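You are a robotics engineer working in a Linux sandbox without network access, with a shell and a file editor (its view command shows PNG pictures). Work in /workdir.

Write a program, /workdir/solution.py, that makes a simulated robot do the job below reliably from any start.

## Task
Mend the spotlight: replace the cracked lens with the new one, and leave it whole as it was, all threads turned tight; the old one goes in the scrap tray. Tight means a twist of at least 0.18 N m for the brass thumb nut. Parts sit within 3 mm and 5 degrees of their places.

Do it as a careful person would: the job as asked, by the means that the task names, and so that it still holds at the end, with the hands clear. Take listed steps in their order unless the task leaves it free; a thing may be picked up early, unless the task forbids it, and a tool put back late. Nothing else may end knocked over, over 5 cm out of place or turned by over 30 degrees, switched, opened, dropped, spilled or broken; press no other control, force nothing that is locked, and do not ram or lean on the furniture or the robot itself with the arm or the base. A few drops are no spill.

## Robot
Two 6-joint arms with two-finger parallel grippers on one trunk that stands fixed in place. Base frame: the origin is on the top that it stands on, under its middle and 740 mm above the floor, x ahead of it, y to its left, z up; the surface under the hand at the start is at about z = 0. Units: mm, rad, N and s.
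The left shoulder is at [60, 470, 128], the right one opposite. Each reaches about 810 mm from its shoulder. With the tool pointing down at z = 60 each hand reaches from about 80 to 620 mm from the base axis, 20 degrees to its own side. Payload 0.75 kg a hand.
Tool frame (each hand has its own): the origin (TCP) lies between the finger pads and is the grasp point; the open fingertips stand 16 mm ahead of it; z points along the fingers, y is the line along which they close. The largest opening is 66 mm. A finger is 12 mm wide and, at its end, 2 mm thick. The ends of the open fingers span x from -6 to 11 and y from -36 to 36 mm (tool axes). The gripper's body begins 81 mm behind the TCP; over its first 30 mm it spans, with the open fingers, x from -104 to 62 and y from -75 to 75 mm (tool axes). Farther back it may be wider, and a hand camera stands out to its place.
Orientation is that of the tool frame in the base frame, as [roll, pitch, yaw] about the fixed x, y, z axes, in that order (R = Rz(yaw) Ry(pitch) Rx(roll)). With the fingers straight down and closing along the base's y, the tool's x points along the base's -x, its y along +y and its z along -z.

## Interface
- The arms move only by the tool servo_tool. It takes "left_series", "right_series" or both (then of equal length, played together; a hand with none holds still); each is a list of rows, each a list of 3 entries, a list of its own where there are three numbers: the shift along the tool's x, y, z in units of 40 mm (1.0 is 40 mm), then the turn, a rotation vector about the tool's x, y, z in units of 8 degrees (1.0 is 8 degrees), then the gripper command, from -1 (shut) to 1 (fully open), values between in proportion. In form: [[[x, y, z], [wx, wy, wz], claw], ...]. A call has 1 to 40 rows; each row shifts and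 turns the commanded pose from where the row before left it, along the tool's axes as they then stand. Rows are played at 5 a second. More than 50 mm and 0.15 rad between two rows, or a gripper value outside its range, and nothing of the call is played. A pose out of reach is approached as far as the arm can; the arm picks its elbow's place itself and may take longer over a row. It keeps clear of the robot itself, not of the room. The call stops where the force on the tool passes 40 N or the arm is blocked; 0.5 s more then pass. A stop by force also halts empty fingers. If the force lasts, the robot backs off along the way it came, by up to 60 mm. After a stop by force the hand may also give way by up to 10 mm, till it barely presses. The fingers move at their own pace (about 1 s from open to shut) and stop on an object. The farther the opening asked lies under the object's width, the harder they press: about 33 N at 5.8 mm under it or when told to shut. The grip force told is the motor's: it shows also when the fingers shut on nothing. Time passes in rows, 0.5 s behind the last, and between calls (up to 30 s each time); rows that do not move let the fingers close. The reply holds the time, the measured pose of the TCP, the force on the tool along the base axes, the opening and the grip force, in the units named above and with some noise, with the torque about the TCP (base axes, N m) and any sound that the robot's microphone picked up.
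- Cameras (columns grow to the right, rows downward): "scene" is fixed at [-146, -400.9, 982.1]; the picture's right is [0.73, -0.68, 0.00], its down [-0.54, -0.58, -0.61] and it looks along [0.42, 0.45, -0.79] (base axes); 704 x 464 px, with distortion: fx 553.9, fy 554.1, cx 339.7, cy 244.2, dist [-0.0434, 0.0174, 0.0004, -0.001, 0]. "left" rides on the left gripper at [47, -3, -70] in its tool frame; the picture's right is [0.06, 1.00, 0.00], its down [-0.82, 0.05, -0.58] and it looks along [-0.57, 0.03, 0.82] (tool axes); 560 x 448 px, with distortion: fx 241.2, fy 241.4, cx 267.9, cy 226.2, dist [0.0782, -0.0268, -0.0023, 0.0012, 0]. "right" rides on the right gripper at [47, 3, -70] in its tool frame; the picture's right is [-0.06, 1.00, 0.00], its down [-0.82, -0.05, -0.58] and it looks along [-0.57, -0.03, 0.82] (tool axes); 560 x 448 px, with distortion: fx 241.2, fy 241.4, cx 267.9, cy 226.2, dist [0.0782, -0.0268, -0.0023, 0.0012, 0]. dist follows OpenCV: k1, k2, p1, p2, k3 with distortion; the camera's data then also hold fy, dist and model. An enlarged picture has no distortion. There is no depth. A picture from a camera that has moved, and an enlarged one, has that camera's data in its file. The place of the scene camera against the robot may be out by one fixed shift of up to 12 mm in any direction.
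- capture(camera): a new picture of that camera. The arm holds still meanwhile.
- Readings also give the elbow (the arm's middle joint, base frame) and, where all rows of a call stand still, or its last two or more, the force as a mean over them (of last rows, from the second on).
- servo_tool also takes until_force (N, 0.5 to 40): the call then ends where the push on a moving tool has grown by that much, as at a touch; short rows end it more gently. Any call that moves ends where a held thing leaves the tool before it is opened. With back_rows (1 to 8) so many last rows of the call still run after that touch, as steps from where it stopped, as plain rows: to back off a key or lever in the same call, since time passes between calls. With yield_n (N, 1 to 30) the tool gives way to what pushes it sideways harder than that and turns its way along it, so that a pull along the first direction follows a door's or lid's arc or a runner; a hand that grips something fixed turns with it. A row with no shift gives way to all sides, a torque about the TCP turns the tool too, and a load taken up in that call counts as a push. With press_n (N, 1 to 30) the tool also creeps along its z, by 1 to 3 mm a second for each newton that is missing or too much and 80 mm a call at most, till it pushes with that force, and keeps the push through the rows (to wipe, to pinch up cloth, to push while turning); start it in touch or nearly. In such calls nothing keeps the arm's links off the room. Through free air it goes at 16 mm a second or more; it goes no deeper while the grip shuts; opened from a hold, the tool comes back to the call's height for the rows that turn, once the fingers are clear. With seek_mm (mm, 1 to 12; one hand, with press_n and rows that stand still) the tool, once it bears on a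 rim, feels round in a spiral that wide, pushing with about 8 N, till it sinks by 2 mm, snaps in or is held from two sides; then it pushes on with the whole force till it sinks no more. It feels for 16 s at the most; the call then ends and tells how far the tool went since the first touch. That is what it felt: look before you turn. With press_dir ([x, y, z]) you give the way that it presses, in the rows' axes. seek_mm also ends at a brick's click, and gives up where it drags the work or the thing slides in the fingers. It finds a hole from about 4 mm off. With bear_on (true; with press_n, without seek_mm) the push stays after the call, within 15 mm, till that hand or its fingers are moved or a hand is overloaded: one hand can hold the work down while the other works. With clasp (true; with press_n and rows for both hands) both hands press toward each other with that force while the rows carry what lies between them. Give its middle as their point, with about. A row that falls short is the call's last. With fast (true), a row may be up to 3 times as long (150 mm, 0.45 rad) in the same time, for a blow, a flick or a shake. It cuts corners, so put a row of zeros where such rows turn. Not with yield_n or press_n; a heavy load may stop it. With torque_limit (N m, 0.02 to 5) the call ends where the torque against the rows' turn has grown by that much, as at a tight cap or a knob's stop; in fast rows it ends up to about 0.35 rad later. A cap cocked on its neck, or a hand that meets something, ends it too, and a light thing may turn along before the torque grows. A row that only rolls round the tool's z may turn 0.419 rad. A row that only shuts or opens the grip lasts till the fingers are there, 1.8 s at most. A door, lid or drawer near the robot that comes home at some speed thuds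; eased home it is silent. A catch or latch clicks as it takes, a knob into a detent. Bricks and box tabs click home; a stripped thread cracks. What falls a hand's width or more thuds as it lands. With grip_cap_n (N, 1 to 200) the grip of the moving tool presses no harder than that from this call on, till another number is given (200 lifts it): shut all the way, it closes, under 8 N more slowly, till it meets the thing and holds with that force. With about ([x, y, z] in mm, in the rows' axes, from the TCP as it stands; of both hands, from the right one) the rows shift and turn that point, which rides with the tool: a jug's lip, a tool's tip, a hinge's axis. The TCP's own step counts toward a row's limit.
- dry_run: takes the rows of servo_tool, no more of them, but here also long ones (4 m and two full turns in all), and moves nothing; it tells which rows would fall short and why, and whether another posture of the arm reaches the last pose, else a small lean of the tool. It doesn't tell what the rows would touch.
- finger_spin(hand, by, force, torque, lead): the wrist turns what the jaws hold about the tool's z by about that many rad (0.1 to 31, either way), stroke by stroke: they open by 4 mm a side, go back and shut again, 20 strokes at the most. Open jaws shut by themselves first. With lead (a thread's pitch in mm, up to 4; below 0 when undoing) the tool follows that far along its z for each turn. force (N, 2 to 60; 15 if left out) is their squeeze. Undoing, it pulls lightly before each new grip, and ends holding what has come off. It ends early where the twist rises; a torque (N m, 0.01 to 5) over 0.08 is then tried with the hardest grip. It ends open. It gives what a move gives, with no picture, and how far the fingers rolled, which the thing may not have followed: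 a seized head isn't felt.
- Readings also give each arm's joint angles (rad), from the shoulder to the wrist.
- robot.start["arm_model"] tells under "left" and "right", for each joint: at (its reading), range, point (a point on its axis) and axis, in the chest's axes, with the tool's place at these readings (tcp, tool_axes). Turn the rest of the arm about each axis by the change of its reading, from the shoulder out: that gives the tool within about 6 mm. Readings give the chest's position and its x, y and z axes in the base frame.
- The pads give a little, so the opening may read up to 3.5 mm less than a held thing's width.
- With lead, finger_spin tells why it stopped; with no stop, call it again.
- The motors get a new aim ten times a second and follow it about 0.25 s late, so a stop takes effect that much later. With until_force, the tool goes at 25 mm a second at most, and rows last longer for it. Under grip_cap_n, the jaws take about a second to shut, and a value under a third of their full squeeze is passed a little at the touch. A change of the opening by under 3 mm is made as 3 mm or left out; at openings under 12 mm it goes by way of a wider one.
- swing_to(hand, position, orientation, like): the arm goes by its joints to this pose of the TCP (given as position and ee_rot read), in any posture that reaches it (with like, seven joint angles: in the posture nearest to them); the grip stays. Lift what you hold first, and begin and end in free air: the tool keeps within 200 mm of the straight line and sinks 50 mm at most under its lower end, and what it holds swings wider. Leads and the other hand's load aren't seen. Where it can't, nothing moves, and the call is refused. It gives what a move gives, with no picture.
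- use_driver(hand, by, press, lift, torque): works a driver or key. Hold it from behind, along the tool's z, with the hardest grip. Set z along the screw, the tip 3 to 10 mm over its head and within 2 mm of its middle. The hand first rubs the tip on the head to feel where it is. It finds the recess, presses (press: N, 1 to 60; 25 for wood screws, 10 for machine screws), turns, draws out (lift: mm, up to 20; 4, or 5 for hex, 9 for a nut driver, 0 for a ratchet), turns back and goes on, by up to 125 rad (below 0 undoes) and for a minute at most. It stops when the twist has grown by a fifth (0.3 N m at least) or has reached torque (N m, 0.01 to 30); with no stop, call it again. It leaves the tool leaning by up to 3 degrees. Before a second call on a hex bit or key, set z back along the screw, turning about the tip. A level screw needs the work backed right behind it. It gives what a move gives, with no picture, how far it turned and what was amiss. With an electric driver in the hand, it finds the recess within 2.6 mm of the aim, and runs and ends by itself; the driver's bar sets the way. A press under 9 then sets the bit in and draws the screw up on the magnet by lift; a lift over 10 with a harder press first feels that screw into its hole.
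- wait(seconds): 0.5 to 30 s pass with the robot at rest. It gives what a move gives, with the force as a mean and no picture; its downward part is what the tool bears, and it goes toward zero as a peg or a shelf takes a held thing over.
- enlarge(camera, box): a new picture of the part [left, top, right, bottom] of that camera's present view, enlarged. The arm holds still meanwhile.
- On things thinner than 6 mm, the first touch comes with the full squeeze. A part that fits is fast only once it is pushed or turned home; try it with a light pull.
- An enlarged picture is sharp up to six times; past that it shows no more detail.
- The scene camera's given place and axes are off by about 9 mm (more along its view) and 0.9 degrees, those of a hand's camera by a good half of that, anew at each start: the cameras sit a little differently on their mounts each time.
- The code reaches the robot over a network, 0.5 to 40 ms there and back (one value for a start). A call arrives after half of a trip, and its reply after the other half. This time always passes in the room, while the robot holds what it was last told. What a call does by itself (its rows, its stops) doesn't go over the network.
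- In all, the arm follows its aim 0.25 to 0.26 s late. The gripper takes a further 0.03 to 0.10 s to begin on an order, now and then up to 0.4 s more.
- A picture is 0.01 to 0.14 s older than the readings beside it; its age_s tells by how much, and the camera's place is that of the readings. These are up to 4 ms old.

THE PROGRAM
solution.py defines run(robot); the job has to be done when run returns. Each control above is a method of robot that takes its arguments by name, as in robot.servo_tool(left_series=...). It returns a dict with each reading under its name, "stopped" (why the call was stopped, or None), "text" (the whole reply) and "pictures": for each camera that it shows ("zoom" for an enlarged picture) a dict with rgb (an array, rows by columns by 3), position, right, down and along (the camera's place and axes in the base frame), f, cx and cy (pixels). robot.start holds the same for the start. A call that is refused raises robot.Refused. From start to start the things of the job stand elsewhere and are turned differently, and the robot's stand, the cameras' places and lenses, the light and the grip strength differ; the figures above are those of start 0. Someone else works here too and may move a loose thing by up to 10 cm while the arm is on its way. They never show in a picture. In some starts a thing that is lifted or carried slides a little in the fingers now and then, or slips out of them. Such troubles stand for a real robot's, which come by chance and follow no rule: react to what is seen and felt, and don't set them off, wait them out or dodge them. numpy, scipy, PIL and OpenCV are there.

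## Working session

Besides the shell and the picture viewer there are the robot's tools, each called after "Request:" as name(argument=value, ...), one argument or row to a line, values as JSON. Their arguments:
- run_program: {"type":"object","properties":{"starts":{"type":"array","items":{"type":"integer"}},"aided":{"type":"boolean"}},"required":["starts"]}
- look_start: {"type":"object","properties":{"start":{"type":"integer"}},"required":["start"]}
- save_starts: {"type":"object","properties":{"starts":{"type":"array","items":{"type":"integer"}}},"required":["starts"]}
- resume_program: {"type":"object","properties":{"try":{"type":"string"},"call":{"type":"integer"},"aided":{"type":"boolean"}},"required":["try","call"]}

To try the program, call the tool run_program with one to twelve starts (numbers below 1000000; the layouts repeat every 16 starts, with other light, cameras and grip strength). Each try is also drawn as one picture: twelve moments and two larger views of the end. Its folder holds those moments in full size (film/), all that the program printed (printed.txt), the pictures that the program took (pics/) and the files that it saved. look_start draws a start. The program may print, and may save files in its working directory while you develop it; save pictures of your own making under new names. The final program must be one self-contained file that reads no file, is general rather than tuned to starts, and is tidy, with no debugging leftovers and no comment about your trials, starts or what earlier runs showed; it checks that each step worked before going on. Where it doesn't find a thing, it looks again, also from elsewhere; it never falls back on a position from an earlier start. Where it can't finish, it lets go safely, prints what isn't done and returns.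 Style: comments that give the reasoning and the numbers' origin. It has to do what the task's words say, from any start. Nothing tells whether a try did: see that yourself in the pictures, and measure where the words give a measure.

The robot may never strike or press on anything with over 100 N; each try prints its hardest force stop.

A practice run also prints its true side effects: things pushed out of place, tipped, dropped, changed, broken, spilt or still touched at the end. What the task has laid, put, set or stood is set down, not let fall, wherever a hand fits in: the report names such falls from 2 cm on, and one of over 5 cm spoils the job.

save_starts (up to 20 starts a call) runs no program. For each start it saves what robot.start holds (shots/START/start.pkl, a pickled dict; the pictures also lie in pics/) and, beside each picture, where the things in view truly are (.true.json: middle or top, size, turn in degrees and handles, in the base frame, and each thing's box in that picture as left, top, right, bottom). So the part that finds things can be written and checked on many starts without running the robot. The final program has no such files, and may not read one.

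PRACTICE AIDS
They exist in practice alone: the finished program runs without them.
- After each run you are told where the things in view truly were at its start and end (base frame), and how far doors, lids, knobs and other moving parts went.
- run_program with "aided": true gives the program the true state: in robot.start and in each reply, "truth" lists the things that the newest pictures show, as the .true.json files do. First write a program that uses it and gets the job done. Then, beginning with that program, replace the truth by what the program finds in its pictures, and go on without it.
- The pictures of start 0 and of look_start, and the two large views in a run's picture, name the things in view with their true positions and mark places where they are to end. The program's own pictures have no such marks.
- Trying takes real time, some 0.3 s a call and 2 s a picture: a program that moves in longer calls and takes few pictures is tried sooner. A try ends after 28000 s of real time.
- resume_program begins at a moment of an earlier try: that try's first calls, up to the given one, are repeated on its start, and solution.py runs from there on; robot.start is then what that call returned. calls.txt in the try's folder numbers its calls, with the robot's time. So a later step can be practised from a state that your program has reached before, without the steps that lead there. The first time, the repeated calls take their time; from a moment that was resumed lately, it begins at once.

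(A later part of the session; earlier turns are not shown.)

```bash
cd /workdir/dev; cat src/g_room.py src/g_turning.py; cat devtools.py; cat y4.py
```

```text
# ---------------------------------------------------------------- free space

MARGIN = 25.        # mm kept from things where there is room: a moving arm is up to 15 mm off its way


def hand_spheres(width):
    """Spheres that make up a hand with that opening: x, y, z in the tool frame, the radius, and how high
    the middle has to stay over the table."""
    fingers = [(x, side * (width / 2 + y), z, r) for side in SIDES for x, y, z, r in
               ((3, 2, 12, 5), (1, 5, -4, 9), (-1, 10, -25, 14), (-3, 14, -50, 19), (-3, 18, -70, 20))]
    rail = [(x, y, -98, 17) for x in (-18, 5, 28) for y in (-58, -29, 0, 29, 58)]
    cameras = [(-50, 0, -106, 25), (-80, 0, -106, 25), (-80, 0, -135, 25), (46, 0, -75, 17), (46, 0, -97, 17)]
    spheres = np.array(fingers + rail + cameras + [(0, 0, z, 38) for z in (-135, -170, -HAND)], float)
    return np.c_[spheres, spheres[:, 3] + 3 + .07 * (12 - spheres[:, 2])]       # 4 degrees of doubt


def load_spheres(part, held, height=15.):
    """Points on the outline of a held part, as spheres of no size."""
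    points = apply(held, part.outline[::4])
    return np.c_[points, np.tile((0, height), (len(points), 1))]


def placed(spheres, poses):
    return poses[:, None, :3, 3] + spheres[:, :3] @ poses[:, :3, :3].transpose(0, 2, 1)


class Room:
    """How high things stand on the top. A line of sight that ends on the bare table is free all
    the way; what no picture has shown to be free counts as taken."""

    CELL, FAR = 5., 70.
    TALL = 290.     # nothing on the top is higher than the leaflet's stand

    def __init__(self):
        self.cells = grid(np.arange(-100, 760, self.CELL), np.arange(-680, 620, self.CELL))
        self.forget()

    def forget(self):
        self.heights = np.full(self.cells.shape[:2], self.TALL)

    def carve(self, picture, doubt=1):
        """doubt: the pixels by which the camera's pose may be off."""
        table = ndimage.binary_closing(is_table(picture), iterations=2)       # specks and scratches
        table = ndimage.binary_erosion(table & (picture.free > 0), iterations=doubt + 1)
        for z in (0, 10, 20, 32, 46, 62, 80, 100, 120, 140, 165, 190, 215, 240, 265):
            open_to = self.heights > z
            points = self.cells[open_to] + z * UP
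            free = picture.shows(points) & picture.sample(table, points)
            self.heights[open_to] = np.where(free, z, self.heights[open_to])

    def covered(self, pose, half_x, half_y):
        x, y, _ = np.moveaxis(apply(inv(pose), self.cells + pose[2, 3] * UP), -1, 0)
        return (abs(x) < half_x) & (abs(y) < half_y)

    def lift_out(self, part):
        """Takes a loose part, with the low shadow that it leaves in the pictures, out of the map."""
        near = self.covered(part.pose, *(part.size[:2] / 2 + 20))
        self.heights[near & (self.heights < part.size[2] + 30)] = 0

    def index(self, points):
        cells = np.round((points - self.cells[0, 0]) / self.CELL).astype(int)
        return tuple(np.moveaxis(np.clip(cells, 0, np.array(self.cells.shape[:2] + (79,)) - 1), -1, 0))

    def furnish(self, things):
        """Works out each point's distance to the map and to things, a list of (part, pose)."""
        heights = self.heights.copy()
        for part, pose in things:
            if part.stands(pose):
                heights[self.covered(pose, *(part.size[:2] / 2 + 8))] = 0     # its model is better than the map
        heights = ndimage.grey_opening(heights, 3)      # what is this thin is only a gap between the views
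        for part, pose in things:
            near, sky = np.linalg.norm((self.cells - pose[:3, 3])[..., :2], axis=2) < 110, 1e5
            tops = sky * (1 - first_hit([(part.solids, pose)], pose[:3, 3] + sky * UP, self.cells[near]))
            heights[near] = np.maximum(heights[near], np.round(tops, 1))
            points = apply(pose, part.outline)
            np.maximum.at(heights, self.index(points)[:2], points[:, 2])
        self.level = heights
        flat = np.stack([cv2.distanceTransform((heights <= max(z - self.CELL / 2, 0)).astype(np.uint8), cv2.DIST_L2, 5)
                         for z in np.arange(79) * self.CELL], -1)
        flat = (np.minimum(flat, self.FAR / self.CELL) * self.CELL) ** 2
        squares = flat.copy()
        for k in range(1, int(self.FAR / self.CELL)):
            np.minimum(squares[..., k:], flat[..., :-k] + (k * self.CELL) ** 2, out=squares[..., k:])
        self.distance = np.sqrt(squares) - np.maximum(0, heights[..., None] - np.arange(79) * self.CELL)

    def strangers(self, picture):
        """What a picture shows where the map has the table bare and in view: each patch's points."""
        eye = picture.pose[:3, 3]
        odd = picture.shows(self.cells) & picture.sample(is_object(picture), self.cells)
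        for z in np.arange(0, min(eye[2], self.TALL), 8):
            odd[odd] = self.distance[self.index(self.cells[odd] + (eye - self.cells[odd]) * z / eye[2])] > 6
        labels, count = ndimage.label(ndimage.binary_closing(ndimage.binary_opening(odd, np.ones((2, 2))), iterations=2))
        return [self.cells[labels == k + 1] for k in range(count)]

    def clearance(self, arm, poses, spheres):
        """For each tool pose, the least distance of the hand and the forearm to anything. It falls
        below zero inside things, and also where the pose gets too low or out of reach."""
        poses = np.asarray(poses)
        points = placed(spheres, poses)
        hand = (self.distance[self.index(points)] - spheres[:, 3]).min(1)
        wrist, elbow, _, leeway = arm.posture(poses)
        forearm = self.distance[self.index(np.linspace(wrist, elbow, 10, axis=1)[:, 1:7])].min(1) - 35
        return np.min([hand, forearm, MARGIN + leeway, MARGIN + 8 * (points[..., 2] - spheres[:, 4]).min(1)], axis=0)

    def route(self, arm, goal, spheres):
        """Tool poses to the goal, and the clearance of each, the present pose first.

        A way runs through three corners (x, y, z, roll, lean). Its cost is its length, each mm counting
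        more the farther it comes within the margin of anything. The plain ways, straight or up, across
        and down, are tried first; if the best is tight, the best few are varied at random, ever less.
        """
        def state_of(pose):
            level, roll = rot(-lean_of(pose)) @ pose[:3, :3], arm.roll_at(pose)
            turn = wrap(arm.bearing(pose[:3, 3]) - np.arctan2(-level[0, 1], level[1, 1]) - roll)
            return np.r_[pose[:3, 3], roll + turn, lean_of(pose)[:2]]

        a, b = state_of(arm.tool), state_of(goal)
        sweep = np.array([1, 1, 1, 100, 200, 200])      # mm that the hand's corners go for a unit of each
        low = np.min([a, b, (-np.inf, -np.inf, np.inf, -WOUND, -.25, -.25)], axis=0)
        high = np.max([a, b, (np.inf, np.inf, 370, WOUND, .25, .25)], axis=0)

        def spread(corners, count):
            """Poses at equal steps along each way, and the ways' lengths."""
            ways = np.array([[a, *way, b] for way in corners])
            runs = np.cumsum(np.linalg.norm(np.diff(ways, axis=1, prepend=ways[:, :1]) * sweep, axis=2) + 1e-6, axis=1)
            states = np.vstack([np.array([np.interp(np.linspace(0, run[-1], count), run, c) for c in way.T]).T
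                                for way, run in zip(ways, runs)])
            bearing = np.arctan2(states[:, 1] - arm.shoulder[1], states[:, 0] - arm.shoulder[0])
            turn = (Rotation.from_rotvec(np.pad(states[:, 4:], ((0, 0), (0, 1))))
                    * Rotation.from_rotvec((bearing - states[:, 3])[:, None] * UP))
            poses = np.tile(np.eye(4), (len(states), 1, 1))
            poses[:, :3, :3], poses[:, :3, 3] = turn.as_matrix() @ hand_down(0, 0, 0)[:3, :3], states[:, :3]
            return poses, runs[:, -1]

        def cost(corners):
            poses, lengths = spread(corners, 36)
            tight = np.maximum(0, MARGIN - self.clearance(arm, poses, spheres)).reshape(-1, 36)
            return lengths * (1 + .1 * (tight ** 2).mean(1)), tight.max(1)

        corners = np.array([np.linspace(a, b, 5)[1:4]] * 25)
        corners[1:, 0], corners[1:, 2] = a, b
        corners[1:, :, 2] = np.maximum(corners[1:, :, 2], np.linspace(low[2], high[2], 24)[:, None])
        corners[1::2, 1, 4:] = 0
        costs, tight = cost(corners)
        ends = max(0, MARGIN - self.clearance(arm, [arm.tool, goal], spheres).min())
        chance = np.random.default_rng(0)
        for width in np.geomspace(90, 8, 16) if tight[costs.argmin()] > ends + 4 else ():
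            best = np.argsort(costs)[:10]
            changes = (chance.normal(size=(80, 3, 6)) * (chance.random((80, 3, 1)) < .5)
                       + chance.normal(size=(80, 1, 6)) * (chance.random((80, 1, 1)) < .4))
            varied = np.clip(np.repeat(corners[best], 8, 0) + changes * width * (1, 1, .7, .01, 1e-3, 1e-3), low, high)
            corners, costs, tight = (np.concatenate([old[best], new])
                                     for old, new in zip((corners, costs, tight), (varied, *cost(varied))))
        best = corners[[costs.argmin()]]
        poses = spread(best, int(spread(best, 2)[1][0] / 11.5) + 2)[0]
        return poses, self.clearance(arm, poses, spheres)


# ---------------------------------------------------------------- turning a fallen part upright

PAD = shift(3, 0, 11)       # the middle of the pads' ends in the tool frame
NEVER = 100.


def opening_for(width):
    return min(OPEN, width + 20)


def standoff(part, hold):
    """How far back from a hold the fingertips are 14 mm short of the part."""
    points = apply(inv(hold), part.outline)
    return 17.5 + 14 - points[abs(points[:, 0]) < 20, 2].min()


def strain(tools, taking=False):
    """How awkward tool poses are: about 1 for a lean of 45 degrees, and over NEVER where the hand gets too near
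    the table. When it takes something its camera, which is turned 35 degrees toward -x, should look down."""
    spheres = hand_spheres(OPEN)
    low = (placed(spheres, tools)[..., 2] < spheres[:, 4]).any(1)
    lean, view = (np.degrees(np.arccos(np.clip(-tools[:, 2, :3] @ axis, -1, 1))) for axis in (UP, (-.57, 0, .82)))
    return NEVER * (low | (lean > 65)) + (lean / 45) ** 2 + taking * (view / 75) ** 2


class Turning:
    """The ways to hold a part, as tool poses in its frame. The hand's body lets it lean by 44 degrees one way
    and 53 the other, so a part that lies on its back is set down on its edge in between."""

    def __init__(self, part):
        self.rests = np.array([rest @ turned(z=turn) for rest in part.rests for turn in (0, 180)])
        ways = []
        for rank, (pinch, width) in enumerate(part.pinches):
            spheres = hand_spheres(opening_for(width))
            for turn, angle, flip in itertools.product((0, 180), range(0, 360, 10), (0, 180)):
                hold = turned(z=turn) @ pinch @ turned(y=angle) @ turned(z=flip) @ inv(PAD)
                if (cdist(apply(hold, spheres[:, :3]), part.outline).min(1) > spheres[:, 3] - 1.5).all():
                    ways.append((hold, width, rank))
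        self.holds, self.widths, ranks = map(np.array, zip(*ways))
        laying, taking = (np.array([strain(rest @ self.holds, flag) for rest in self.rests]) for flag in (False, True))
        # From each rest the cheapest way to upright is worked out backward. A new grip counts 3.
        self.left_to_do = np.where(self.rests[:, 2, 2] > .99, 0, NEVER)
        for _ in range(4):
            self.after = (laying + self.left_to_do[:, None]).min(0) + .15 * ranks
            self.left_to_do = np.minimum(self.left_to_do, 3 + (taking + self.after).min(1))
        self.next_hold = self.holds[(taking + self.after).argmin(1)]


import pickle, os, time, copy
np.set_printoptions(precision=2,suppress=True,linewidth=250)
LOGF=None;PICS=[];NOW=[0,0.]
KK=np.array([1,1,1,57.3,57.3,57.3])
def log(*a):
    global LOGF
    if LOGF is None: LOGF=open('log.txt','w')
    print(f'[{NOW[0]:4d} {NOW[1]:6.1f}]',*a,file=LOGF,flush=True)
def names(things):
    N={id(globals()[n]):n for n in('BODY','LENS','RETAINER','SHADE','NUT')}
    return [(N[id(s)],p) for s,p in things]
def keep(tag,p,**k):
    for n in('things','others'):
        if n in k:k[n]=names(k[n])
    d=dict(tag=tag,rgb=cv2.imencode('.png',p.rgb)[1],f=p.f,centre=p.centre,dist=p.dist,pose=p.pose,tool=p.tool,q=p.q,free=np.packbits(p.free),call=NOW[0],**k)
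    pickle.dump(d,open(f'k{len(PICS):03d}.pkl','wb'));log('      pic',len(PICS),tag);PICS.append(tag)
def state(a,tag=''):
    r=a.reply;s=a.side;log(tag,'tool',a.tool[:3,3],'lean',lean_of(a.tool)[:2]/DEG,'aim-read',gap(a.read,a.aim)[[0,1,2,5]]*KK[[0,1,2,5]],'F',a.force,'M',a.moment,'w',a.width,r[s+'_grip_force'],r['stopped'] or '')
def brief(r):
    return ' | '.join(l for l in r['text'].split('\n') if not l.startswith(('left_','chest','right_','right joints')))
class Rec:
    """Counts calls, so that a try can be resumed from a checkpoint."""
    def __init__(s,robot,base=None):
        s.robot=robot;s.n=0;s.start=robot.start;s.Refused=robot.Refused;s.now=robot.start
        if base: s.start=pickle.load(open(base+'/start.pkl','rb'))
        pickle.dump(dict(s.start),open('start.pkl','wb'))
    def __getattr__(s,name):
        def f(**k):
            r=getattr(s.robot,name)(**k);s.n+=1;NOW[:]=s.n,r.get('time',NOW[1])
            if r.get('stopped') or 'sound' in r['text'] or 'heard' in r['text']: log('  #',name,{a:b for a,b in k.items() if 'series' not in a},brief(r))
            return r
        return f
SKIP=('turning','outline','robot','reply','chain','view','load','face','colour','solids','room','right','left','body','tray','old_lens','new_lens','retainer','shade','nuts','parts','cells','distance','level')
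def plain(o): return {k:v for k,v in o.__dict__.items() if k not in SKIP}
def checkpoint(j,name):
    log('CHECKPOINT',name,'call',j.robot.n)
    P=j.parts+[j.tray]
    pickle.dump(dict(n=j.robot.n,job=plain(j),room=plain(j.room),parts=[plain(p) for p in P],arms=[(plain(a),P.index(a.load) if a.load else None,a.reply) for a in(j.right,j.left)]),open(name+'.ck','wb'))
def restore(robot,base,name):
    base='/workdir/runs/'+base;R=Rec(robot,base);j=Job(R);d=pickle.load(open(f'{base}/{name}.ck','rb'));P=j.parts+[j.tray]
    j.__dict__.update(d['job']);j.room.__dict__.update(d['room'])
    for p,v in zip(P,d['parts']):p.__dict__.update({k:v[k] for k in v if k in('pose','held','seated','last') or k not in p.__dict__})
    for a,(v,l,r) in zip((j.right,j.left),d['arms']):a.__dict__.update(v);a.chain.chest=a.origin@a.chain.chest;a.load=None if l is None else P[l];a.take(R.now if a.side+'_position' in R.now else r)
    R.n=d['n'];return j
def where(j,w):
    r=j.robot.capture(camera='scene');log('TRUTH',[(t['name'],t['centre'],t['yaw'],t['tilt']) for t in r.get('truth',[]) if w in t['name'] and 'centre' in t])
def savemap(j,name):
    j.furnish();cv2.imwrite(name+'.png',cv2.resize(cv2.applyColorMap(np.clip(j.room.level[::-1,::-1]*.85,0,255).astype(np.uint8),cv2.COLORMAP_JET),None,fx=3,fy=3,interpolation=cv2.INTER_NEAREST))
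def truth(j,part):
    r=j.robot.capture(camera='scene');w={'right nut':'nut','left nut':'nut'}.get(part.name,part.name)
    log('TRUTH',[(t['name'],t['centre'],t['yaw'],t.get('tilt')) for t in r.get('truth',[]) if w in t['name'] and 'centre' in t],'believed',None if part.pose is None else (part.centre(part.pose),round(tilt_of(part.pose))))
def tip(j,part,k):
    """puts a part into rest k, by the planner run backward"""
    old=j.turning[part];T=copy.copy(old);j.turning[part]=T
    laying,taking=(np.array([strain(rest@T.holds,flag) for rest in T.rests]) for flag in(False,True))
    T.left_to_do=np.where(np.arange(len(T.rests))//2==k,0,NEVER)
    for _ in range(4):
        T.after=(laying+T.left_to_do[:,None]).min(0);T.left_to_do=np.minimum(T.left_to_do,3+(taking+T.after).min(1))
    T.next_hold=T.holds[(taking+T.after).argmin(1)]
    try:
        for _ in range(5):
            if part.pose is None:j.search(part)
            if min(np.linalg.norm(part.pose[2,:3]-T.rests[2*k+i][2,:3]) for i in(0,1))<.15 or (part.round and abs(part.pose[2,2]-T.rests[2*k][2,2])<.1):break
            cost,room,part.pose,hold,width=j.moving_hold(j.right,part);log('  tipmove',round(cost,1),round(room))
            j.pick(j.right,part,hold,width);j.lay_down(j.right)
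    finally:j.turning[part]=old
def run(robot):
    j=restore(robot,'026_start37','s6')
    for part,k in ((j.nuts[0],1),(j.nuts[0],3),(j.new_lens,2)):
        log('=====',part.name,k)
        try:
            j.persist(lambda p:tip(j,p,k),part);truth(j,part)
            part.lose(part.pose)
            j.persist(j.make_ready,part);truth(j,part)
        except Trouble as e:log('TROUBLE',e)
    log('END')
```

```bash
cd /workdir/dev; cat src/h_job.py
```

```text
# ---------------------------------------------------------------- looking round

def corners_of(half_x, half_y):
    return np.array(list(itertools.product((-half_x, half_x), (-half_y, half_y), (0,))))


class Bench:
    """What is where, and how the hands get there."""

    def __init__(self, robot):
        self.robot, self.room = robot, Room()
        self.right, self.left = Arm(robot, 'right'), Arm(robot, 'left')
        self.body = Part('spotlight', BODY, (85, 169, 200), oblong(42.5, 75), DECK_Z)
        self.tray = Part('scrap tray', TRAY, (120, 150, 30), oblong(60, 75), 30, is_red)
        # The fingertips are 17.5 mm ahead of the TCP. They end 5 mm above a nut's foot, 4 mm above the
        # lens's seat, 5 mm below the retainer's plate and half way down the shade's short flaps.
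        # The tipped poses are the faces of each part's convex hull.
        across, through = turned(z=90), turned(x=90)
        self.old_lens, self.new_lens = (
            Part(name, LENS, (52, 52, 18), disc(26), 18, width=52, grip_z=27.5, seat=shift(z=DECK_Z),
                 depth=SEAT_TOP - DECK_Z, tipped=[turned(y=90), turned(y=180)],
                 pinches=[(shift(z=z), 52) for z in (12, 6)]) for name in ('cracked lens', 'new lens'))
        self.new_lens.seated = False
        self.retainer = Part('retainer', RETAINER, (56, 146, 23), oblong(27.75, 73.1, 21), 23, width=55.5,
                             grip_z=30.5, grip_yaw=np.pi / 2, seat=shift(z=DECK_Z), depth=STUD_TOP - DECK_Z,
                             tipped=[turned(y=90), turned(x=90), turned(x=180)],
                             pinches=[(shift(0, 0, 19.5) @ across, 55.5), (shift(0, 57, 11.5) @ across, 55.5)]
                             + [(shift(x, 57, 11.5) @ through, 23) for x in (-13, 13)])
        self.shade = Part('shade', SHADE, (76, 146, 53), oblong(27.9, 73.1, 22), 4, width=56, grip_z=31,
                          grip_yaw=0., seat=shift(z=SHADE_Z), depth=STUD_TOP - SHADE_Z,
                          tipped=[turned(y=78.2), turned(x=132.6), turned(x=180)],
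                          pinches=[(shift(z=20), 56), (shift(0, 52, 3) @ across, 56)]
                          + [(shift(x, 57, 2) @ through, 4) for x in (-15, 15)])
        self.nuts = [Part(name, NUT, (26, 26, 17), disc(13), 17, width=26, grip_z=22.5,
                          seat=shift(0, side * STUD_Y, NUT_Z), depth=STUD_TOP - THREAD_TOP,
                          tipped=[turned(y=50), turned(y=90), turned(y=180)],
                          pinches=[(shift(z=z), 26) for z in (11.5, 14, 6.5)])
                     for name, side in (('right nut', -1), ('left nut', 1))]
        self.parts = [self.old_lens, self.new_lens, self.retainer, self.shade, *self.nuts]
        self.found = False

    @property
    def spot(self):
        return self.right.spot

    def stack(self, spot, without=None):
        """The spotlight as it is put together just now."""
        return [(BODY, spot)] + [(part.solids, spot @ part.seat) for part in self.parts
                                 if part.seated and part is not without]

    def furnish(self, without=None):
        things = [(part, part.pose) for part in self.parts + [self.tray] if part.pose is not None]
        if self.found:
            things += [(self.body, self.spot)] + [(part, self.spot @ part.seat) for part in self.parts if part.seated]
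        self.room.furnish([thing for thing in things if thing[0] is not without])

    def spheres(self, arm):
        hand = hand_spheres(arm.width)
        return np.vstack([hand, load_spheres(arm.load, arm.load.held)]) if arm.load else hand

    def travel(self, arm, goal):
        other = self.left if arm is self.right else self.right
        if np.linalg.norm(gap(other.tool, other.home)[:3]) > 60 and goal is not arm.home:
            self.travel(other, other.home)
        self.furnish()
        poses, clear = self.room.route(arm, goal, self.spheres(arm))
        log('  travel', arm.side, arm.tool[:3, 3], '->', goal[:3, 3], 'roll', round(arm.roll_at(goal), 2), 'n', len(poses), 'top', round(max(p[2, 3] for p in poses)), 'min', round(clear.min()), np.round(clear[::2]).astype(int).tolist())  #D
        if clear[-1] < 0 or clear.min() < min(5, clear[0] - 3, clear[-1] - 3):
            raise Mishap(f'the {arm.side} hand has no free way')
        # Where it is tight the arm goes slowly, so as not to cut corners.
        arm.go([pose for i, pose in enumerate(poses[1:], 1)
                if clear[max(0, i - 2):i + 3].min() < 16 or (len(poses) - i) % 2])

    def view_from(self, arm, place, z, turn=0.):
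        """Takes the camera to height z, as nearly over a place as reach and obstacles allow."""
        self.furnish()
        bearing, far = arm.bearing(place), np.linalg.norm(place[:2] - arm.shoulder[:2])
        out = np.array([np.cos(bearing), np.sin(bearing)])
        # Kept short of the place, the camera has to face it more squarely.
        choices = [(back + up, arm.rolled((*(arm.shoulder[:2] + (max(far, 200) - back) * out), z + up),
                                          turn * np.interp(back, (40, 120), (1, .35))))
                   for back in range(0, 400, 20) for up in (0, 30, 60, 90)]
        choices = [choice for choice in choices if arm.reaches(choice[1])]
        if choices:
            clear = self.room.clearance(arm, [pose for _, pose in choices], self.spheres(arm))
            self.travel(arm, choices[np.argmin([cost for cost, _ in choices] + 30 * np.maximum(0, 25 - clear))][1])

    def scene(self):
        picture = Picture(self.robot.capture(camera='scene')['pictures']['scene'])
        picture.tint = chroma(picture) - table_chroma(picture)
        return self.align(picture) if self.found else picture

    def align(self, picture):
        """Sets the fixed camera's pose right by the spotlight."""
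        pivot = apply(self.spot, SPOT_PIVOT)
        fit = fit_things(picture, self.stack(self.spot), pivot, six(3., .3), span=30)
        log('scene', fit, apply(fit.motion, pivot) - pivot)  #D
        keep('scene', picture, things=self.stack(fit.motion @ self.spot))  #D
        if fit.score > .35:
            picture.pose = inv(fit.motion) @ picture.pose
        return picture

    def hunt(self, arm, hints, z, recognise):
        """Looks over each hinted place, then all over the top, till recognise(picture) gives something."""
        tour = [np.array([x, y * np.sign(arm.shoulder[1])])
                for x, y in ((250, 300), (450, 400), (450, 150), (330, -80), (160, 0), (160, 200))]
        views = [(hint, turn) for hint in hints for turn in (0., 1.5)] + [(place, 0.) for place in tour]
        for place, turn in views:
            self.view_from(arm, place, z, turn)
            found = recognise(arm.look())
            if found is not None:
                return found
        return None

    # -- the spotlight

    def nut_pairs(self, picture):
        """Poses of the spotlight that two bright nut heads, the studs' distance apart, speak for."""
        head = Part('nut', NUT, (26, 26, 17), disc(13), 17, is_bright)
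        heads = [found for found in outline_search(picture, head, NUT_Z, (300, -50), 400) if found[0] > .5]
        pairs = []
        for (first, a), (second, b) in itertools.combinations(heads, 2):
            way = b[:2, 3] - a[:2, 3]
            if abs(np.linalg.norm(way) - 2 * STUD_Y) < 18:
                pairs.append((min(first, second),
                              upright(*(a[:2, 3] + way / 2), 0, wrap(np.arctan2(-way[0], way[1]), np.pi))))
        return [pose for _, pose in sorted(pairs, key=lambda pair: -pair[0])], [pose for _, pose in heads]

    def recognise_spotlight(self, picture):
        # The leaflet shows nuts too; only the real thing has all its edges in the right places.
        for pose in self.nut_pairs(picture)[0][:4]:
            fit = fit_things(picture, self.stack(pose), apply(pose, SPOT_PIVOT), six(10., 5.), WIDE[1:])
            log('candidate', pose[:2, 3], fit)  #D
            if fit.score > .45:
                return picture, fit.motion @ pose, fit
        return None

    def sight(self, arm, rough=False):
        """Measures the spotlight from where the hand is, and learns the arm's errors from that."""
        seen = arm.spot
        if rough:       # an arm that doesn't know its errors yet may have it 10 degrees (45 px) off
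            seen = fit_things(arm.look(), self.stack(seen), apply(seen, SPOT_PIVOT), six(15., 5.), WIDE[1:],
                              span=45).motion @ seen
        picture = arm.look(apply(seen, corners_of(42, 78) + [[DECK_Z * UP], [200 * UP]]).reshape(-1, 3), 12)
        fit = fit_things(picture, self.stack(seen), apply(seen, SPOT_PIVOT), six(5., 3.) if rough else six(3., 1.5),
                         WIDE[2:] if rough else NARROW, span=15)
        seen = fit.motion @ seen
        log('sight', arm.side, fit, gap(arm.spot @ shift(*SPOT_PIVOT), seen @ shift(*SPOT_PIVOT)) * KK)  #D
        keep('sight', picture, things=self.stack(seen))  #D
        if fit.score > .45:
            arm.learn(picture, seen @ shift(*SPOT_PIVOT), fit, True)
        return fit.score > .45

    def calibrate(self, arm):
        """Sightings with the wrist rolled far apart tell the joints' errors from the camera's.
        Gives the pictures that it took on the way."""
        own_side = np.sign(arm.shoulder[1])
        for x, y in ((-90, 200), (-160, 90), (60, 250), (-100, 380)):       # the fingers show best over bare table
            self.view_from(arm, apply(self.spot, (x, y * own_side, 0)), 270)
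            if arm.learn_fingers():
                break
        else:
            raise Trouble(f"the {arm.side} hand's camera doesn't show the fingers")
        pictures, good = [arm.view, arm.look()], 0
        for y, z, turn in ((0, 270, 0.), (-30, 260, 1.), (20, 250, -1.2), (-55, 240, -2.6), (45, 235, 2.2), (0, 290, -.4)):
            self.view_from(arm, apply(arm.spot, (0, y, 0)), z, turn)
            good += self.sight(arm, rough=good < 3)
            pictures.append(arm.look())
        log('errors', arm.errors[:6] / DEG, arm.errors[6:10] * 1e3, arm.errors[10:16] * KK, arm.spot[:2, 3], yaw_of(arm.spot) / DEG)  #D
        if good < 3:
            raise Trouble(f"the {arm.side} hand's camera doesn't get a clear view of the spotlight")
        arm.adopt(self.spot)
        return [arm.place(picture) for picture in pictures]

    def survey(self):
        """Finds the spotlight, the tray and the new lens, and maps what else stands about."""
        arm, scene = self.right, self.scene()
        self.room.carve(scene, doubt=8)
        self.room.carve(arm.view, doubt=12)
        found = self.recognise_spotlight(arm.view)
        if found is None:
            hints = self.nut_pairs(scene)[0][:1] + self.nut_pairs(arm.view)[1][:2]
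            found = self.hunt(arm, [pose[:2, 3] for pose in hints], 290, self.recognise_spotlight)
        if found is None:
            raise Trouble('the spotlight is nowhere to be seen')
        picture, seen, fit = found
        arm.spot_guess = upright(*apply(seen, SPOT_PIVOT)[:2], 0, yaw_of(seen))
        arm.learn(picture, seen @ shift(*SPOT_PIVOT), fit, True)
        self.found = True
        pictures = self.calibrate(arm)
        pictures += [self.align(scene), self.scene()]
        self.room.forget()
        for picture in pictures:
            self.room.carve(picture)
        for part in (self.tray, self.new_lens):
            finds = [found for picture in pictures for found in outline_search(picture, part, 0, (300, -50), 450)[:1]]
            score, part.pose = max(finds, key=lambda found: found[0], default=(0, None))
            log('survey', part.name, round(score, 2), None if part.pose is None else part.pose[:2, 3])  #D
            if score < .8 and part is self.tray:
                self.find_tray()
            elif score < .8:
                part.lose(part.pose)
                self.search(part)
            self.room.lift_out(part)

    # -- loose things

    def in_tray(self, pose):
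        return self.tray.pose is not None and self.tray.face(*apply(inv(self.tray.pose), pose[:3, 3])[:2])

    def find_tray(self):
        """Looks whether the tray is where it was, and finds it if it isn't."""
        def recognise(picture):
            self.room.carve(picture, doubt=2)
            for score, pose in outline_search(picture, self.tray, 0, arm.tool[:2, 3], 330)[:1]:
                in_view = picture.shows(apply(pose, grid(np.linspace(-60, 60, 9), np.linspace(-75, 75, 9), 30)))
                log('  tray', round(score, 2), round(in_view.mean(), 2), pose[:2, 3])  #D
                if score > .58 * max(in_view.mean(), .5):
                    return pose
            return None

        arm = self.right
        pose = self.hunt(arm, [] if self.tray.pose is None else [self.tray.pose[:2, 3]], 180, recognise)
        if pose is None:
            raise Trouble('the scrap tray is nowhere to be seen')
        self.tray.pose = pose

    def identify(self, picture, part, guesses, span, sigma):
        """Which of the guessed poses, slid by up to span mm, a close picture bears out best: (score, pose)."""
        others = self.stack(self.spot) + [(other.solids, other.pose) for other in self.parts if other.pose is not None]
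        eye, slid = picture.pose[:3, 3], []
        for guess in guesses:
            centre = part.centre(guess)
            motion, votes = slide_search(picture, edges_in_view(picture, [(part.solids, guess)], others),
                                         int(span * picture.f[0] / np.linalg.norm(centre - eye)))
            way = picture.on_level(picture.project(apply(motion, centre)), centre[2])[0] - centre
            slid.append((votes, shift(*way) @ guess))
        found = []
        for _, guess in sorted(slid, key=lambda pair: -pair[0])[:14]:
            seen = guess
            for reaches in (WIDE, WIDE[2:]):
                fit = fit_things(picture, [(part.solids, seen)], part.centre(seen), sigma, reaches, others)
                seen = fit.motion @ seen
            # A wrong way up may match as well, but then it floats or is sunk into what it lies on.
            off = np.r_[part.bottom(seen) - part.bottom(guess), np.linalg.norm(gap(guess, seen)[3:5])]
            found.append((fit.score * min(1, fit.count / 50) - .01 * ((off / sigma[2:4]) ** 2).sum(), seen, guess, fit, off))
        found.sort(key=lambda f: -f[0])  #D
        log('  identify', part.name, len(guesses), [(round(s, 2), f, round(tilt_of(g)), np.round(o * (1, 57.3), 1).tolist()) for s, p, g, f, o in found[:4]], part.centre(found[0][1]))  #D
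        keep('identify ' + part.name, picture, things=[(part.solids, found[0][1])], others=others, guesses=guesses, span=span, sigma=sigma)  #D
        return max(found, key=lambda entry: entry[0])[:2]

    def patches(self, picture, part):
        """The patches of a picture that may be a missing part, the nearest to where it was first."""
        self.furnish(without=self.tray)
        area = np.prod(np.sort(part.size)[1:]) / Room.CELL ** 2
        patches = [patch for patch in self.room.strangers(picture) if .12 * area < len(patch) < 4 * area]
        was = picture.pose[:3, 3] if part.last is None else part.last[:3, 3]
        return sorted(patches, key=lambda patch: np.linalg.norm(patch.mean(0) - was))[:3]

    def on_table(self, arm, picture, part):
        """The pose of a part that lies any way up on the table or in the tray, or None."""
        places = [patch.mean(0) for patch in self.patches(picture, part)]
        places += [part.centre(pose) for score, pose in outline_search(picture, part, 0, arm.tool[:2, 3], 330)[:2]
                   if score > .7 and not places]
        for place in places:
            pixel = picture.project(place)
            middle = picture.on_level(pixel, part.size[2] / 2)[0]
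            if any(other.pose is not None and np.linalg.norm(other.centre(other.pose) - middle) < other.size[0] / 2
                   for other in self.parts):
                continue
            floor = TRAY_FLOOR * self.in_tray(shift(*middle))
            guesses = []
            for rest in part.rests:
                flat = abs(rest[2, 2]) > .99
                for yaw in np.arange(0, (10 if part.round else 180) if flat else 360, 15 if part.round else 10):
                    pose = raised(turned(z=yaw) @ rest, floor)
                    centre = part.centre(pose)
                    guesses.append(shift(*(picture.on_level(pixel, centre[2])[0] - centre)) @ pose)
            close = arm.look(middle + (1.3 * part.radius + 12) * np.r_[np.eye(3), -np.eye(3)], 5)
            score, seen = self.identify(close, part, guesses, .4 * part.radius + 6, six((4, 4, 2), (2, 2, 6)))
            if score > .5:
                return seen
        return None

    def search(self, part):
        """Finds a part that has gone missing."""
        hints = [] if part.last is None else [part.last[:2, 3]]
        hints += [patch.mean(0)[:2] for patch in self.patches(self.scene(), part)]
        arms = [arm for arm in (self.right, self.left) if arm.sightings]
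        for arm in sorted(arms, key=lambda arm: hints and np.linalg.norm(hints[0] - arm.shoulder[:2])):
            part.pose = self.hunt(arm, hints, 210, lambda picture: self.on_table(arm, picture, part))
            if part.pose is not None:
                break
        else:
            raise Trouble(f'the {part.name} is nowhere to be seen')
        if not part.round and part.last is not None:        # most likely it has the same end forward
            part.pose = min((part.pose @ turned(z=turn) for turn in (0, 180)),
                            key=lambda pose: np.linalg.norm(gap(part.last, pose)[3:]))
```

```bash
cd /workdir/dev; cat src/i_work.py
```

```text
# ---------------------------------------------------------------- the work

STROKE = 2 * WOUND
LEAD = PITCH / (2 * np.pi)      # mm that a nut moves for each rad
RUN = THREAD_TOP - NUT_Z        # mm of thread that a nut has to run
TWIST = .28     # N m beyond the wrist's friction: well over the 0.18 asked, below the 0.5 at which the pads slip
NUT_OPENING = 34.       # any wider, the fingers would meet the shade's flaps as they go round a nut


class Job(Bench):

    def __init__(self, robot):
        super().__init__(robot)
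        self.turning = {part: Turning(part) for part in self.parts}

    # -- taking things

    def room_for(self, arm, tools, width):
        """The clearance of the open hand at each of these poses and on its way in."""
        spheres = hand_spheres(opening_for(width))
        return np.min([self.room.clearance(arm, backed(tools, back), spheres) for back in (0, 35)], axis=0)

    def fitting_hold(self, part):
        """The right hand's best hold on a standing part that is to be fitted: (its room, the hold)."""
        yaws = np.arange(24) * 15 * DEG if part.round else part.grip_yaw + np.array([0, np.pi])
        # On a lens it may lean a little, about the fingertips and so that the pads stay upright.
        ways = list(itertools.product(yaws, (0, -12, 12) if part.solids is LENS else (0,)))
        holds = np.array([hand_down(0, 0, part.grip_z, yaw) @ shift(z=14) @ turned(y=lean) @ shift(z=-14)
                          for yaw, lean in ways])
        self.furnish(without=part)
        room = self.room_for(self.right, part.pose @ holds, part.width)
        # A long part is better put back with the same end forward.
        costs = [25 * (lean != 0) + 30 * (not part.round and yaw != yaws[0]) for yaw, lean in ways]
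        best = np.argmin(costs + abs(self.right.posture(part.pose @ holds)[2]) + 3 * np.maximum(0, 22 - room))
        log('  grip', part.name, 'room', round(room[best]), 'roll', round(self.right.roll_at(part.pose @ holds[best]), 2), 'lean', ways[best][1])  #D
        return room[best], holds[best]

    def moving_hold(self, arm, part):
        """A hand's best hold on a part, however it lies, for getting it upright and into the open:
        (cost, room, the part's pose, the hold, its width)."""
        ways, choices = self.turning[part], []
        self.furnish(without=part)
        for turn in range(0, 180, 15) if part.round else (0,):
            tools = part.pose @ turned(z=turn) @ ways.holds
            room = np.zeros(len(tools))
            for width in set(ways.widths):
                room[ways.widths == width] = self.room_for(arm, tools[ways.widths == width], width)
            costs = strain(raised(tools, 1.5), True) + ways.after + np.maximum(0, 22 - room) / 5 + NEVER * (room <= 0)
            best = costs.argmin()
            choices.append((costs[best], room[best], part.pose @ turned(z=turn), ways.holds[best], ways.widths[best]))
        return min(choices, key=lambda choice: choice[0])

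    def measure(self, arm, part, pose, sigma, others=(), variants=()):
        """A close look at a part that should be at a pose, or else near one of its variants:
        where it is, or None."""
        picture = arm.look(part.corners(pose), 15)
        away = part.middle(pose) - picture.pose[:3, 3]

        def fit_from(start, span=0):
            fit = fit_things(picture, [(part.solids, start)], part.middle(start), sigma, WIDE[1:], others, span)
            return fit.score, fit.motion @ start

        # Rings that lie close together can be taken for each other, so the fit sets out from three distances.
        steps = (0, 3.5, -3.5) if part.round else (0,)
        fits = [fit_from(shift(*(away * mm / np.linalg.norm(away))) @ pose) for mm in steps]
        if max(score for score, _ in fits) < .65:
            fits += [fit_from(start, 60) for start in (pose, *variants)]
            fits += [fit_from(seen) for _, seen in sorted(fits, key=lambda fit: -fit[0])[:3]]
        score, seen = max(fits, key=lambda fit: fit[0])
        log('  measure', part.name, round(score, 2), len(fits), gap(pose @ shift(z=part.face_z), seen @ shift(z=part.face_z)) * KK)  #D
        keep('measure ' + part.name, picture, things=[(part.solids, seen)], others=others)  #D
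        return seen if score > .52 else None

    def confirm(self, arm, part, pose, sigma):
        """Where exactly a part is that should be at a pose."""
        seen = self.measure(arm, part, pose, sigma, self.stack(self.spot, without=part))
        if seen is None:
            part.lose(pose)
            raise Mishap(f'the {part.name} is not where it was')
        return seen

    def shut_on(self, arm, part, width):
        arm.grip(0)
        arm.gripped = arm.width
        if not max(width - 4.5, 1) < arm.width < width + 3.5:       # the pads give by up to 3.5 mm
            raise Mishap(f'the fingers missed the {part.name}')

    def grasp(self, arm, part, pose, hold, width, sigma):
        """From behind a hold: a last look, then in and shut."""
        arm.glide(backed(pose @ hold, standoff(part, hold)), (.8, 1.))
        seen = self.confirm(arm, part, pose, sigma)
        miss = arm.glide(seen @ hold)
        log('  at grip', miss * KK)  #D
        if arm.sink(arm.height + miss[2] + 1.5):
            raise Mishap(f'something keeps the fingers off the {part.name}')
        self.shut_on(arm, part, width)
        log('  shut', part.name, arm.width, arm.tool[:3, 3])  #D
        arm.load, part.held = part, inv(arm.tool) @ seen
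        part.held[1, 3] -= (part.held @ hold)[1, 3]         # the fingers have centred it
        part.pose, part.seated = None, False

    def pick(self, arm, part, hold, width):
        """Takes a loose part. Someone may move it, so it is looked at twice on the way in."""
        arm.grip(opening_for(width))
        self.furnish()
        hovers = [backed(part.pose @ hold, standoff(part, hold) + more) for more in (55, 35, 10)]
        self.travel(arm, hovers[np.minimum(self.room.clearance(arm, hovers, self.spheres(arm)), 15).argmax()])
        part.pose = self.confirm(arm, part, part.pose, six(5., (1., 1., 4.)))
        on_spotlight = part.bottom(part.pose) > 100
        self.grasp(arm, part, part.pose, hold, width, six(3., (.7, .7, 2.)))
        arm.rise(arm.height + (65 if on_spotlight else 35))     # it may be on a stud

    def take_off(self, part):
        """Lifts a part straight off the spotlight."""
        arm = self.right
        arm.grip(OPEN)
        hold = hand_down(0, 0, part.grip_z, part.grip_yaw or 0.)
        self.travel(arm, raised(self.spot @ part.seat @ hold, 45))
        self.sight(arm)
        self.grasp(arm, part, self.spot @ part.seat, hold, part.width, six(1.5, (.3, .3, .7)))
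        arm.rise(arm.height + part.depth + 25, 4.)

    def make_ready(self, part):
        """Empties the hands, and sees to it that a loose part stands upright where the right hand can take it."""
        for _ in range(7):
            for arm in (self.left, self.right):
                if arm.load:
                    self.lay_down(arm)
            if part.pose is None and not part.seated:
                self.search(part)
            if part.seated:
                return
            room = self.fitting_hold(part)[0] if part.stands(part.pose) else -np.inf
            if room > 8:
                return
            # The right hand has the first choice, as the left one must bring the part over afterward.
            arm, (cost, more_room, pose, hold, width) = min(
                ((arm, self.moving_hold(arm, part)) for arm in (self.right, self.left)),
                key=lambda choice: choice[1][0] + 2 * (choice[0] is self.left))
            log('  move', part.name, arm.side, 'cost', round(cost, 1), 'room', round(more_room), 'tilt', round(tilt_of(pose)), 'lean', lean_of(pose @ hold)[:2] / DEG, 'pinch', (hold @ PAD)[:3, 3], width)  #D
            if room > 0 and more_room < room + 4:
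                return
            if cost > NEVER:
                part.lose(part.pose)
                raise Mishap(f'neither hand can get at the {part.name}')
            if not arm.sightings:
                arm.spot_guess = self.spot
                for picture in self.calibrate(arm):
                    self.room.carve(picture)
                continue
            part.pose = pose
            self.pick(arm, part, hold, width)
        raise Mishap(f"the {part.name} won't stand upright")

    def take(self, part):
        """Gets a part into the right hand, from wherever it is."""
        self.make_ready(part)
        if not part.seated:
            self.pick(self.right, part, self.fitting_hold(part)[1], part.width)
        elif part in self.nuts:
            self.unscrew(part)
        else:
            self.take_off(part)

    def check_hold(self, arm):
        """A part may slide or swing between the pads, so its place in them is measured anew.
        True if it is held well enough to be fitted."""
        part, pads = arm.load, arm.tool @ shift(z=12)
        pose = arm.tool @ part.held
        slides = [pads @ frame(rot((0, turn * DEG, 0)), (0, 0, mm)) @ inv(pads) @ pose
                  for turn in range(-40, 41, 8) for mm in (-4, 0, 4)]
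        seen = self.measure(arm, part, pose, six(2., 1.), variants=slides)
        if seen is not None:
            part.held = inv(arm.tool) @ seen
        log('  held', part.held[:3, 3], 'tilt', round(180 - tilt_of(part.held), 1), 'w', arm.width)  #D
        # A nut is turned about the tool's axis, so it has to lie on that.
        aslant, aside = (4, 4) if part in self.nuts else (16, 12)
        return seen is not None and 180 - tilt_of(part.held) < aslant and abs(part.held[0, 3]) < aside

    # -- putting them down

    def let_go(self, arm, opening):
        arm.nudge(3 * UP)       # only takes the push off
        arm.load = None
        arm.grip(opening)

    def set_down(self, arm, pose):
        part = arm.load
        self.travel(arm, raised(pose @ inv(part.held), 40))
        self.check_hold(arm)
        goal = pose @ inv(part.held)
        arm.glide(raised(goal, 6), (.7, 1.))
        doubt = 7 + (180 - tilt_of(goal)) / 10      # the arm's errors were learnt with the fingers down
        if not arm.sink(goal[2, 3] - 5 - doubt) or arm.height > goal[2, 3] + doubt:
            raise Mishap(f'the {part.name} finds no footing there')
        log('  down', part.name, gap(goal, arm.tool) * KK, 'tilt', round(tilt_of(pose)))  #D
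        part.pose = moved(pose, gap(pose, arm.tool @ part.held) * (1, 1, 0, 0, 0, 1))
        self.let_go(arm, opening_for(arm.gripped))
        arm.nudge(-max(45, standoff(part, inv(part.held))) * arm.tool[:3, 2], 8.)

    def free_place(self, arm, rest, places, wish, taker=None, next_hold=None):
        """The best pose for the held part to lie in, as in rest but at one of the places and turned about.
        It leaves room for the hand that is to take it next, and for the fingers round other loose parts."""
        part = arm.load
        self.furnish()
        spheres = np.vstack([hand_spheres(opening_for(arm.gripped)), load_spheres(part, part.held, 0)])
        places = places[self.room.distance[self.room.index(places)] > part.size.min() / 2 + 10]
        places = places[np.argsort(np.linalg.norm(places[:, :2] - wish[:2], axis=1))[:400]]
        costs = np.linalg.norm(places[:, :2] - wish[:2], axis=1)
        for other in self.parts:
            if other.pose is not None:
                apart = np.linalg.norm((places - other.pose[:3, 3])[:, :2], axis=1) - other.radius - part.radius
                costs += 3 * np.maximum(0, 35 - apart)
        choices = []
        for yaw in range(0, 360, 15) if len(places) else ():
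            poses = np.array([turned(z=yaw) @ rest] * len(places))
            poses[:, :3, 3] += places - part.centre(poses[0]) * (1, 1, 0)
            tools = raised(poses @ inv(part.held), 2)
            clear = np.min([self.room.clearance(arm, raised(tools, up), spheres) for up in (0, 40)], axis=0)
            total = costs + 12 * np.maximum(0, MARGIN - clear) + 15 * abs(arm.posture(tools)[2]) + 1e4 * (clear < 5)
            if taker:
                total += 10 * np.clip(MARGIN - self.room_for(taker, poses @ next_hold, part.width), 0, 60)
            choices.append((total.min(), clear[total.argmin()], poses[total.argmin()]))
        _, clear, pose = min(choices, key=lambda choice: choice[0], default=(0, 0, None))
        if clear < 5:
            raise Mishap(f'there is no room for the {part.name}')
        log('  place for', part.name, pose[:3, 3], 'tilt', round(tilt_of(pose)), 'lean', lean_of(pose @ inv(part.held))[:2] / DEG, 'clear', round(clear), 'cost', round(_))  #D
        return pose

    def lay_down(self, arm):
        """Sets the held part down on the bare table, upright or else in the way that leads there soonest."""
        part, ways = arm.load, self.turning[arm.load]
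        hold = inv(part.held)
        way = np.argmin(strain(raised(ways.rests @ hold, 3)) + ways.left_to_do)
        if ways.left_to_do[way]:
            taker, next_hold = arm, ways.next_hold[way]
        else:
            yaw = np.arctan2(-hold[0, 1], hold[1, 1]) if part.round else part.grip_yaw
            taker, next_hold = self.right, hand_down(0, 0, part.grip_z, yaw)
        wish = apply(self.spot, (-90, -190, 0) if arm is self.right else (-130, 90, 0))
        places = grid(np.arange(100, 560, 15), np.arange(-560, 400, 15)).reshape(-1, 3)
        self.set_down(arm, self.free_place(arm, ways.rests[way], places, wish, taker, next_hold))

    def park(self, part):
        self.make_ready(part)
        if part.seated:
            self.take(part)
            self.lay_down(self.right)

    def scrap(self, part):
        arm, tray = self.right, self.tray
        self.take(part)
        self.find_tray()
        places = apply(tray.pose, grid(np.arange(-15, 16, 5), np.arange(-30, 31, 5), TRAY_FLOOR).reshape(-1, 3))
        self.set_down(arm, self.free_place(arm, np.eye(4), places, tray.pose[:3, 3]))
        self.find_tray()
        if not self.in_tray(self.confirm(arm, part, part.pose, six(5., 1.))):
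            raise Mishap(f'the {part.name} lies beside the tray')

    # -- putting them in

    def seating(self, part, seat):
        """The tool's pose that has the held part at a seat; a round one is put in with the fingers along y."""
        if part.round:
            seat = upright(*seat[:3, 3], yaw_of(hand_down(0, 0, 0) @ part.held))
        return seat @ inv(part.held)

    def find_seat(self, part):
        """A close look at the spotlight's body, past the held part."""
        arm, spot = self.right, self.spot
        seat, half = spot @ part.seat, max(45, part.size[1] / 2)
        picture = arm.look(apply(spot, (0, part.seat[1, 3], DECK_Z + 15)) + corners_of(half, half), 5)
        others = self.stack(spot)[1:] + [(part.solids, arm.tool @ part.held)]
        fit = fit_things(picture, [(BODY, spot)], seat[:3, 3], six(1.5, .3), WIDE[2:], others)
        log('  seat', fit, gap(seat, fit.motion @ seat) * KK)  #D
        keep('seat ' + part.name, picture, things=[(BODY, fit.motion @ spot)], others=others)  #D
        return fit.motion @ seat if fit.score > .3 else seat

    def put_in(self, part, stop_above=0.):
        """Lowers the held part into its seat, or till it is stop_above it. The joints stick and jump by
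        a mm or so, about the play of the parts, so where it catches it is lifted and tried again."""
        arm, entry = self.right, part.depth + stop_above
        self.travel(arm, raised(self.seating(part, self.spot @ part.seat), entry + 24))
        for attempt in range(8):
            if not self.check_hold(arm):
                raise Mishap(f'the {part.name} has slid in the fingers')
            goal = self.seating(part, self.find_seat(part))
            miss = arm.glide(raised(goal, entry + 3), (.4, .5, .65, 1.))
            log('  poke', part.name, attempt, miss * KK)  #D
            arm.sink(goal[2, 3] + stop_above - 4)
            log('  ended', part.name, gap(arm.tool, goal) * KK, arm.force)  #D
            if arm.height < goal[2, 3] + stop_above + 2.5:
                return
            arm.rise(goal[2, 3] + entry + 28)
        raise Mishap(f"the {part.name} won't go into its place")

    def check_seat(self, part):
        """From above, with the hand clear. What has caught on a stud or a rim stands 6 mm high or aslant."""
        pose = self.spot @ part.seat
        if (abs(gap(pose, self.confirm(self.right, part, pose, six(3., 1.)))) > six((3, 3, 4), 4.5)).any():
            part.lose(pose)
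            raise Mishap(f"the {part.name} doesn't sit in its place")

    def fit(self, part):
        arm = self.right
        self.take(part)
        self.put_in(part)
        self.let_go(arm, OPEN)
        part.seated = True
        arm.rise(arm.height + 30)
        self.check_seat(part)

    # -- the nuts

    def wind_back(self, point, roll, miss):
        """Rolls the open fingers round a nut, making up half of what they were off last time."""
        arm = self.right
        if np.linalg.norm(miss[3:5]) > .7 * DEG:
            arm.nudge(miss * (0, 0, 0, .6, .6, 0))
        arm.roll(roll - arm.roll_at(arm.tool), .5 * miss[:3])
        log('  miss', gap(arm.tool, arm.rolled(point, roll)) * KK)  #D
        return gap(arm.tool, arm.rolled(point, roll))

    def unscrew(self, nut):
        """Stroke by stroke, till a light pull takes the nut off."""
        arm = self.right
        arm.grip(NUT_OPENING)
        self.travel(arm, raised(arm.rolled(apply(self.spot @ nut.seat, (0, 0, nut.grip_z)), WOUND), 45))
        self.sight(arm)
        point = apply(self.spot @ nut.seat, (0, 0, nut.grip_z))
        miss = arm.glide(arm.rolled(point, WOUND), (.4, .5, .65, 1.))
        for stroke in range(1, 14):
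            log('  stroke', stroke, miss * KK)  #D
            self.shut_on(arm, nut, nut.width)
            arm.roll(-STROKE, LEAD * STROKE * UP)
            point[2] += LEAD * STROKE
            if stroke * LEAD * STROKE > RUN:
                before, nut.held = arm.height, inv(arm.tool) @ upright(*point - nut.grip_z * UP)
                arm.nudge(9 * UP)       # some 20 N if the thread still holds
                state(arm, '  pulled')  #D
                if arm.height > before + 2:
                    arm.load, nut.seated = nut, False
                    arm.rise(arm.height + 30, 5.)
                    return
                arm.nudge(-9 * UP)
            arm.grip(NUT_OPENING)
            miss = self.wind_back(point, WOUND, miss)
        raise Trouble(f"the {nut.name} doesn't come off")

    def wind_on(self, angle, brisk, frictions):
        """Turns the gripped nut on by up to that angle; True if it has got tight."""
        arm = self.right
        # A stop takes effect 0.25 s late, and the twist grows by 1.2 N m a rad once the nut bears.
        if arm.roll(angle, -LEAD * angle * UP, .25 if brisk else .08, torque_limit=.12):
            frictions.append(arm.moment[2])
            return False
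        twists = [0.]
        while len(twists) < 9 and arm.roll_at(arm.tool) < WOUND + .15:
            arm.roll(.06)
            twists.append(arm.moment[2] - np.median(frictions or [.15]))
            log('    twist', np.round(twists, 2), arm.width)  #D
            if twists[-1] > TWIST and twists[-2] > TWIST / 2:       # one reading alone may be a jolt
                return True
        return False

    def fasten(self, nut):
        """Puts a nut on its stud, runs it down and tightens it."""
        arm = self.right
        self.take(nut)
        self.put_in(nut, RUN)
        point, sunk, frictions, miss = (arm.tool @ nut.held @ shift(z=nut.grip_z))[:3, 3], 0., [], np.zeros(6)
        arm.nudge(3 * UP)       # leaves a light push for the thread to take
        arm.load, nut.seated = None, True
        while True:
            roll = arm.roll_at(arm.tool)
            tight = self.wind_on(WOUND - roll, sunk + LEAD * STROKE < RUN - .3, frictions)
            sunk += LEAD * (arm.roll_at(arm.tool) - roll)
            state(arm, f'  sunk {sunk:.2f}')  #D
            arm.grip(NUT_OPENING)
            if tight:
                break
            if sunk > RUN + 3 * PITCH:
                raise Mishap(f"the {nut.name} doesn't get tight")
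            miss = self.wind_back(point - sunk * UP, -WOUND, miss)
            self.shut_on(arm, nut, nut.width)
        arm.rise(arm.height + 30)
        if sunk < RUN - 1.5:
            raise Mishap(f'the {nut.name} binds before it is down')
        self.check_seat(nut)

    # -- the whole job

    def back_off(self, arm):
        """After a mishap the hand goes straight back, with what it holds."""
        if not arm.load:
            arm.grip(min(OPEN, max(arm.width + 10, 30)))
        if arm.height < 250:
            self.furnish()
            now, then = self.room.clearance(arm, [arm.tool, backed(arm.tool, 45)], self.spheres(arm))
            if then > min(now, 10):
                arm.nudge(-45 * arm.tool[:3, 2], 8.)
        if arm.sightings:
            self.room.carve(arm.look(), doubt=2)

    def persist(self, step, part):
        mishaps = []
        while len(mishaps) < 10:
            try:
                for arm in (self.left, self.right) if mishaps else ():
                    self.back_off(arm)
                return step(part)
            except Mishap as mishap:
                mishaps.append(mishap)
                print(f'Trying again: {mishap}.')
                log('MISHAP', mishap)  #D
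        raise Trouble(str(mishaps[-1]))

    def steps(self):
        """What is to be done, in its order: (words, step, part)."""
        cover = [self.shade, self.retainer]
        return ([('bring the {} within reach', self.make_ready, self.new_lens)]
                + [('take the {} off', self.park, part) for part in self.nuts + cover]
                + [('put the {} in the scrap tray', self.scrap, self.old_lens)]
                + [('put the {} in its place', self.fit, part) for part in [self.new_lens] + cover[::-1]]
                + [('put the {} on and tighten it', self.fasten, nut) for nut in self.nuts])

    def withdraw(self, arm):
        """Sets down what the hand holds and takes it clear of everything."""
        try:
            if arm.load:
                self.back_off(arm)
                self.lay_down(arm)
            self.back_off(arm)
            self.travel(arm, arm.home)
        except (Mishap, Trouble) as trouble:
            print(f'The {arm.side} hand stays where it is: {trouble}.')


def run(robot):
    robot = Rec(robot)  #D
    job = Job(robot)
    work(job, job.steps())


def work(job, steps, fresh=True):
    try:
        if fresh:
            job.survey()
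            savemap(job, 'map'); checkpoint(job, 's11')  #D
        while steps:
            log('STEP', steps[0][0].format(steps[0][2].name))  #D
            job.persist(*steps[0][1:])
            steps.pop(0)
            checkpoint(job, f's{len(steps)}')  #D
        print('The spotlight is mended.')
    except (Mishap, Trouble) as trouble:
        log('TROUBLE', trouble)  #D
        print(f'Stopped: {trouble}. Not done: ' + '; '.join(words.format(part.name) for words, _, part in steps) + '.')
    for arm in (job.left, job.right):
        job.withdraw(arm)
    log('END')  #D
```

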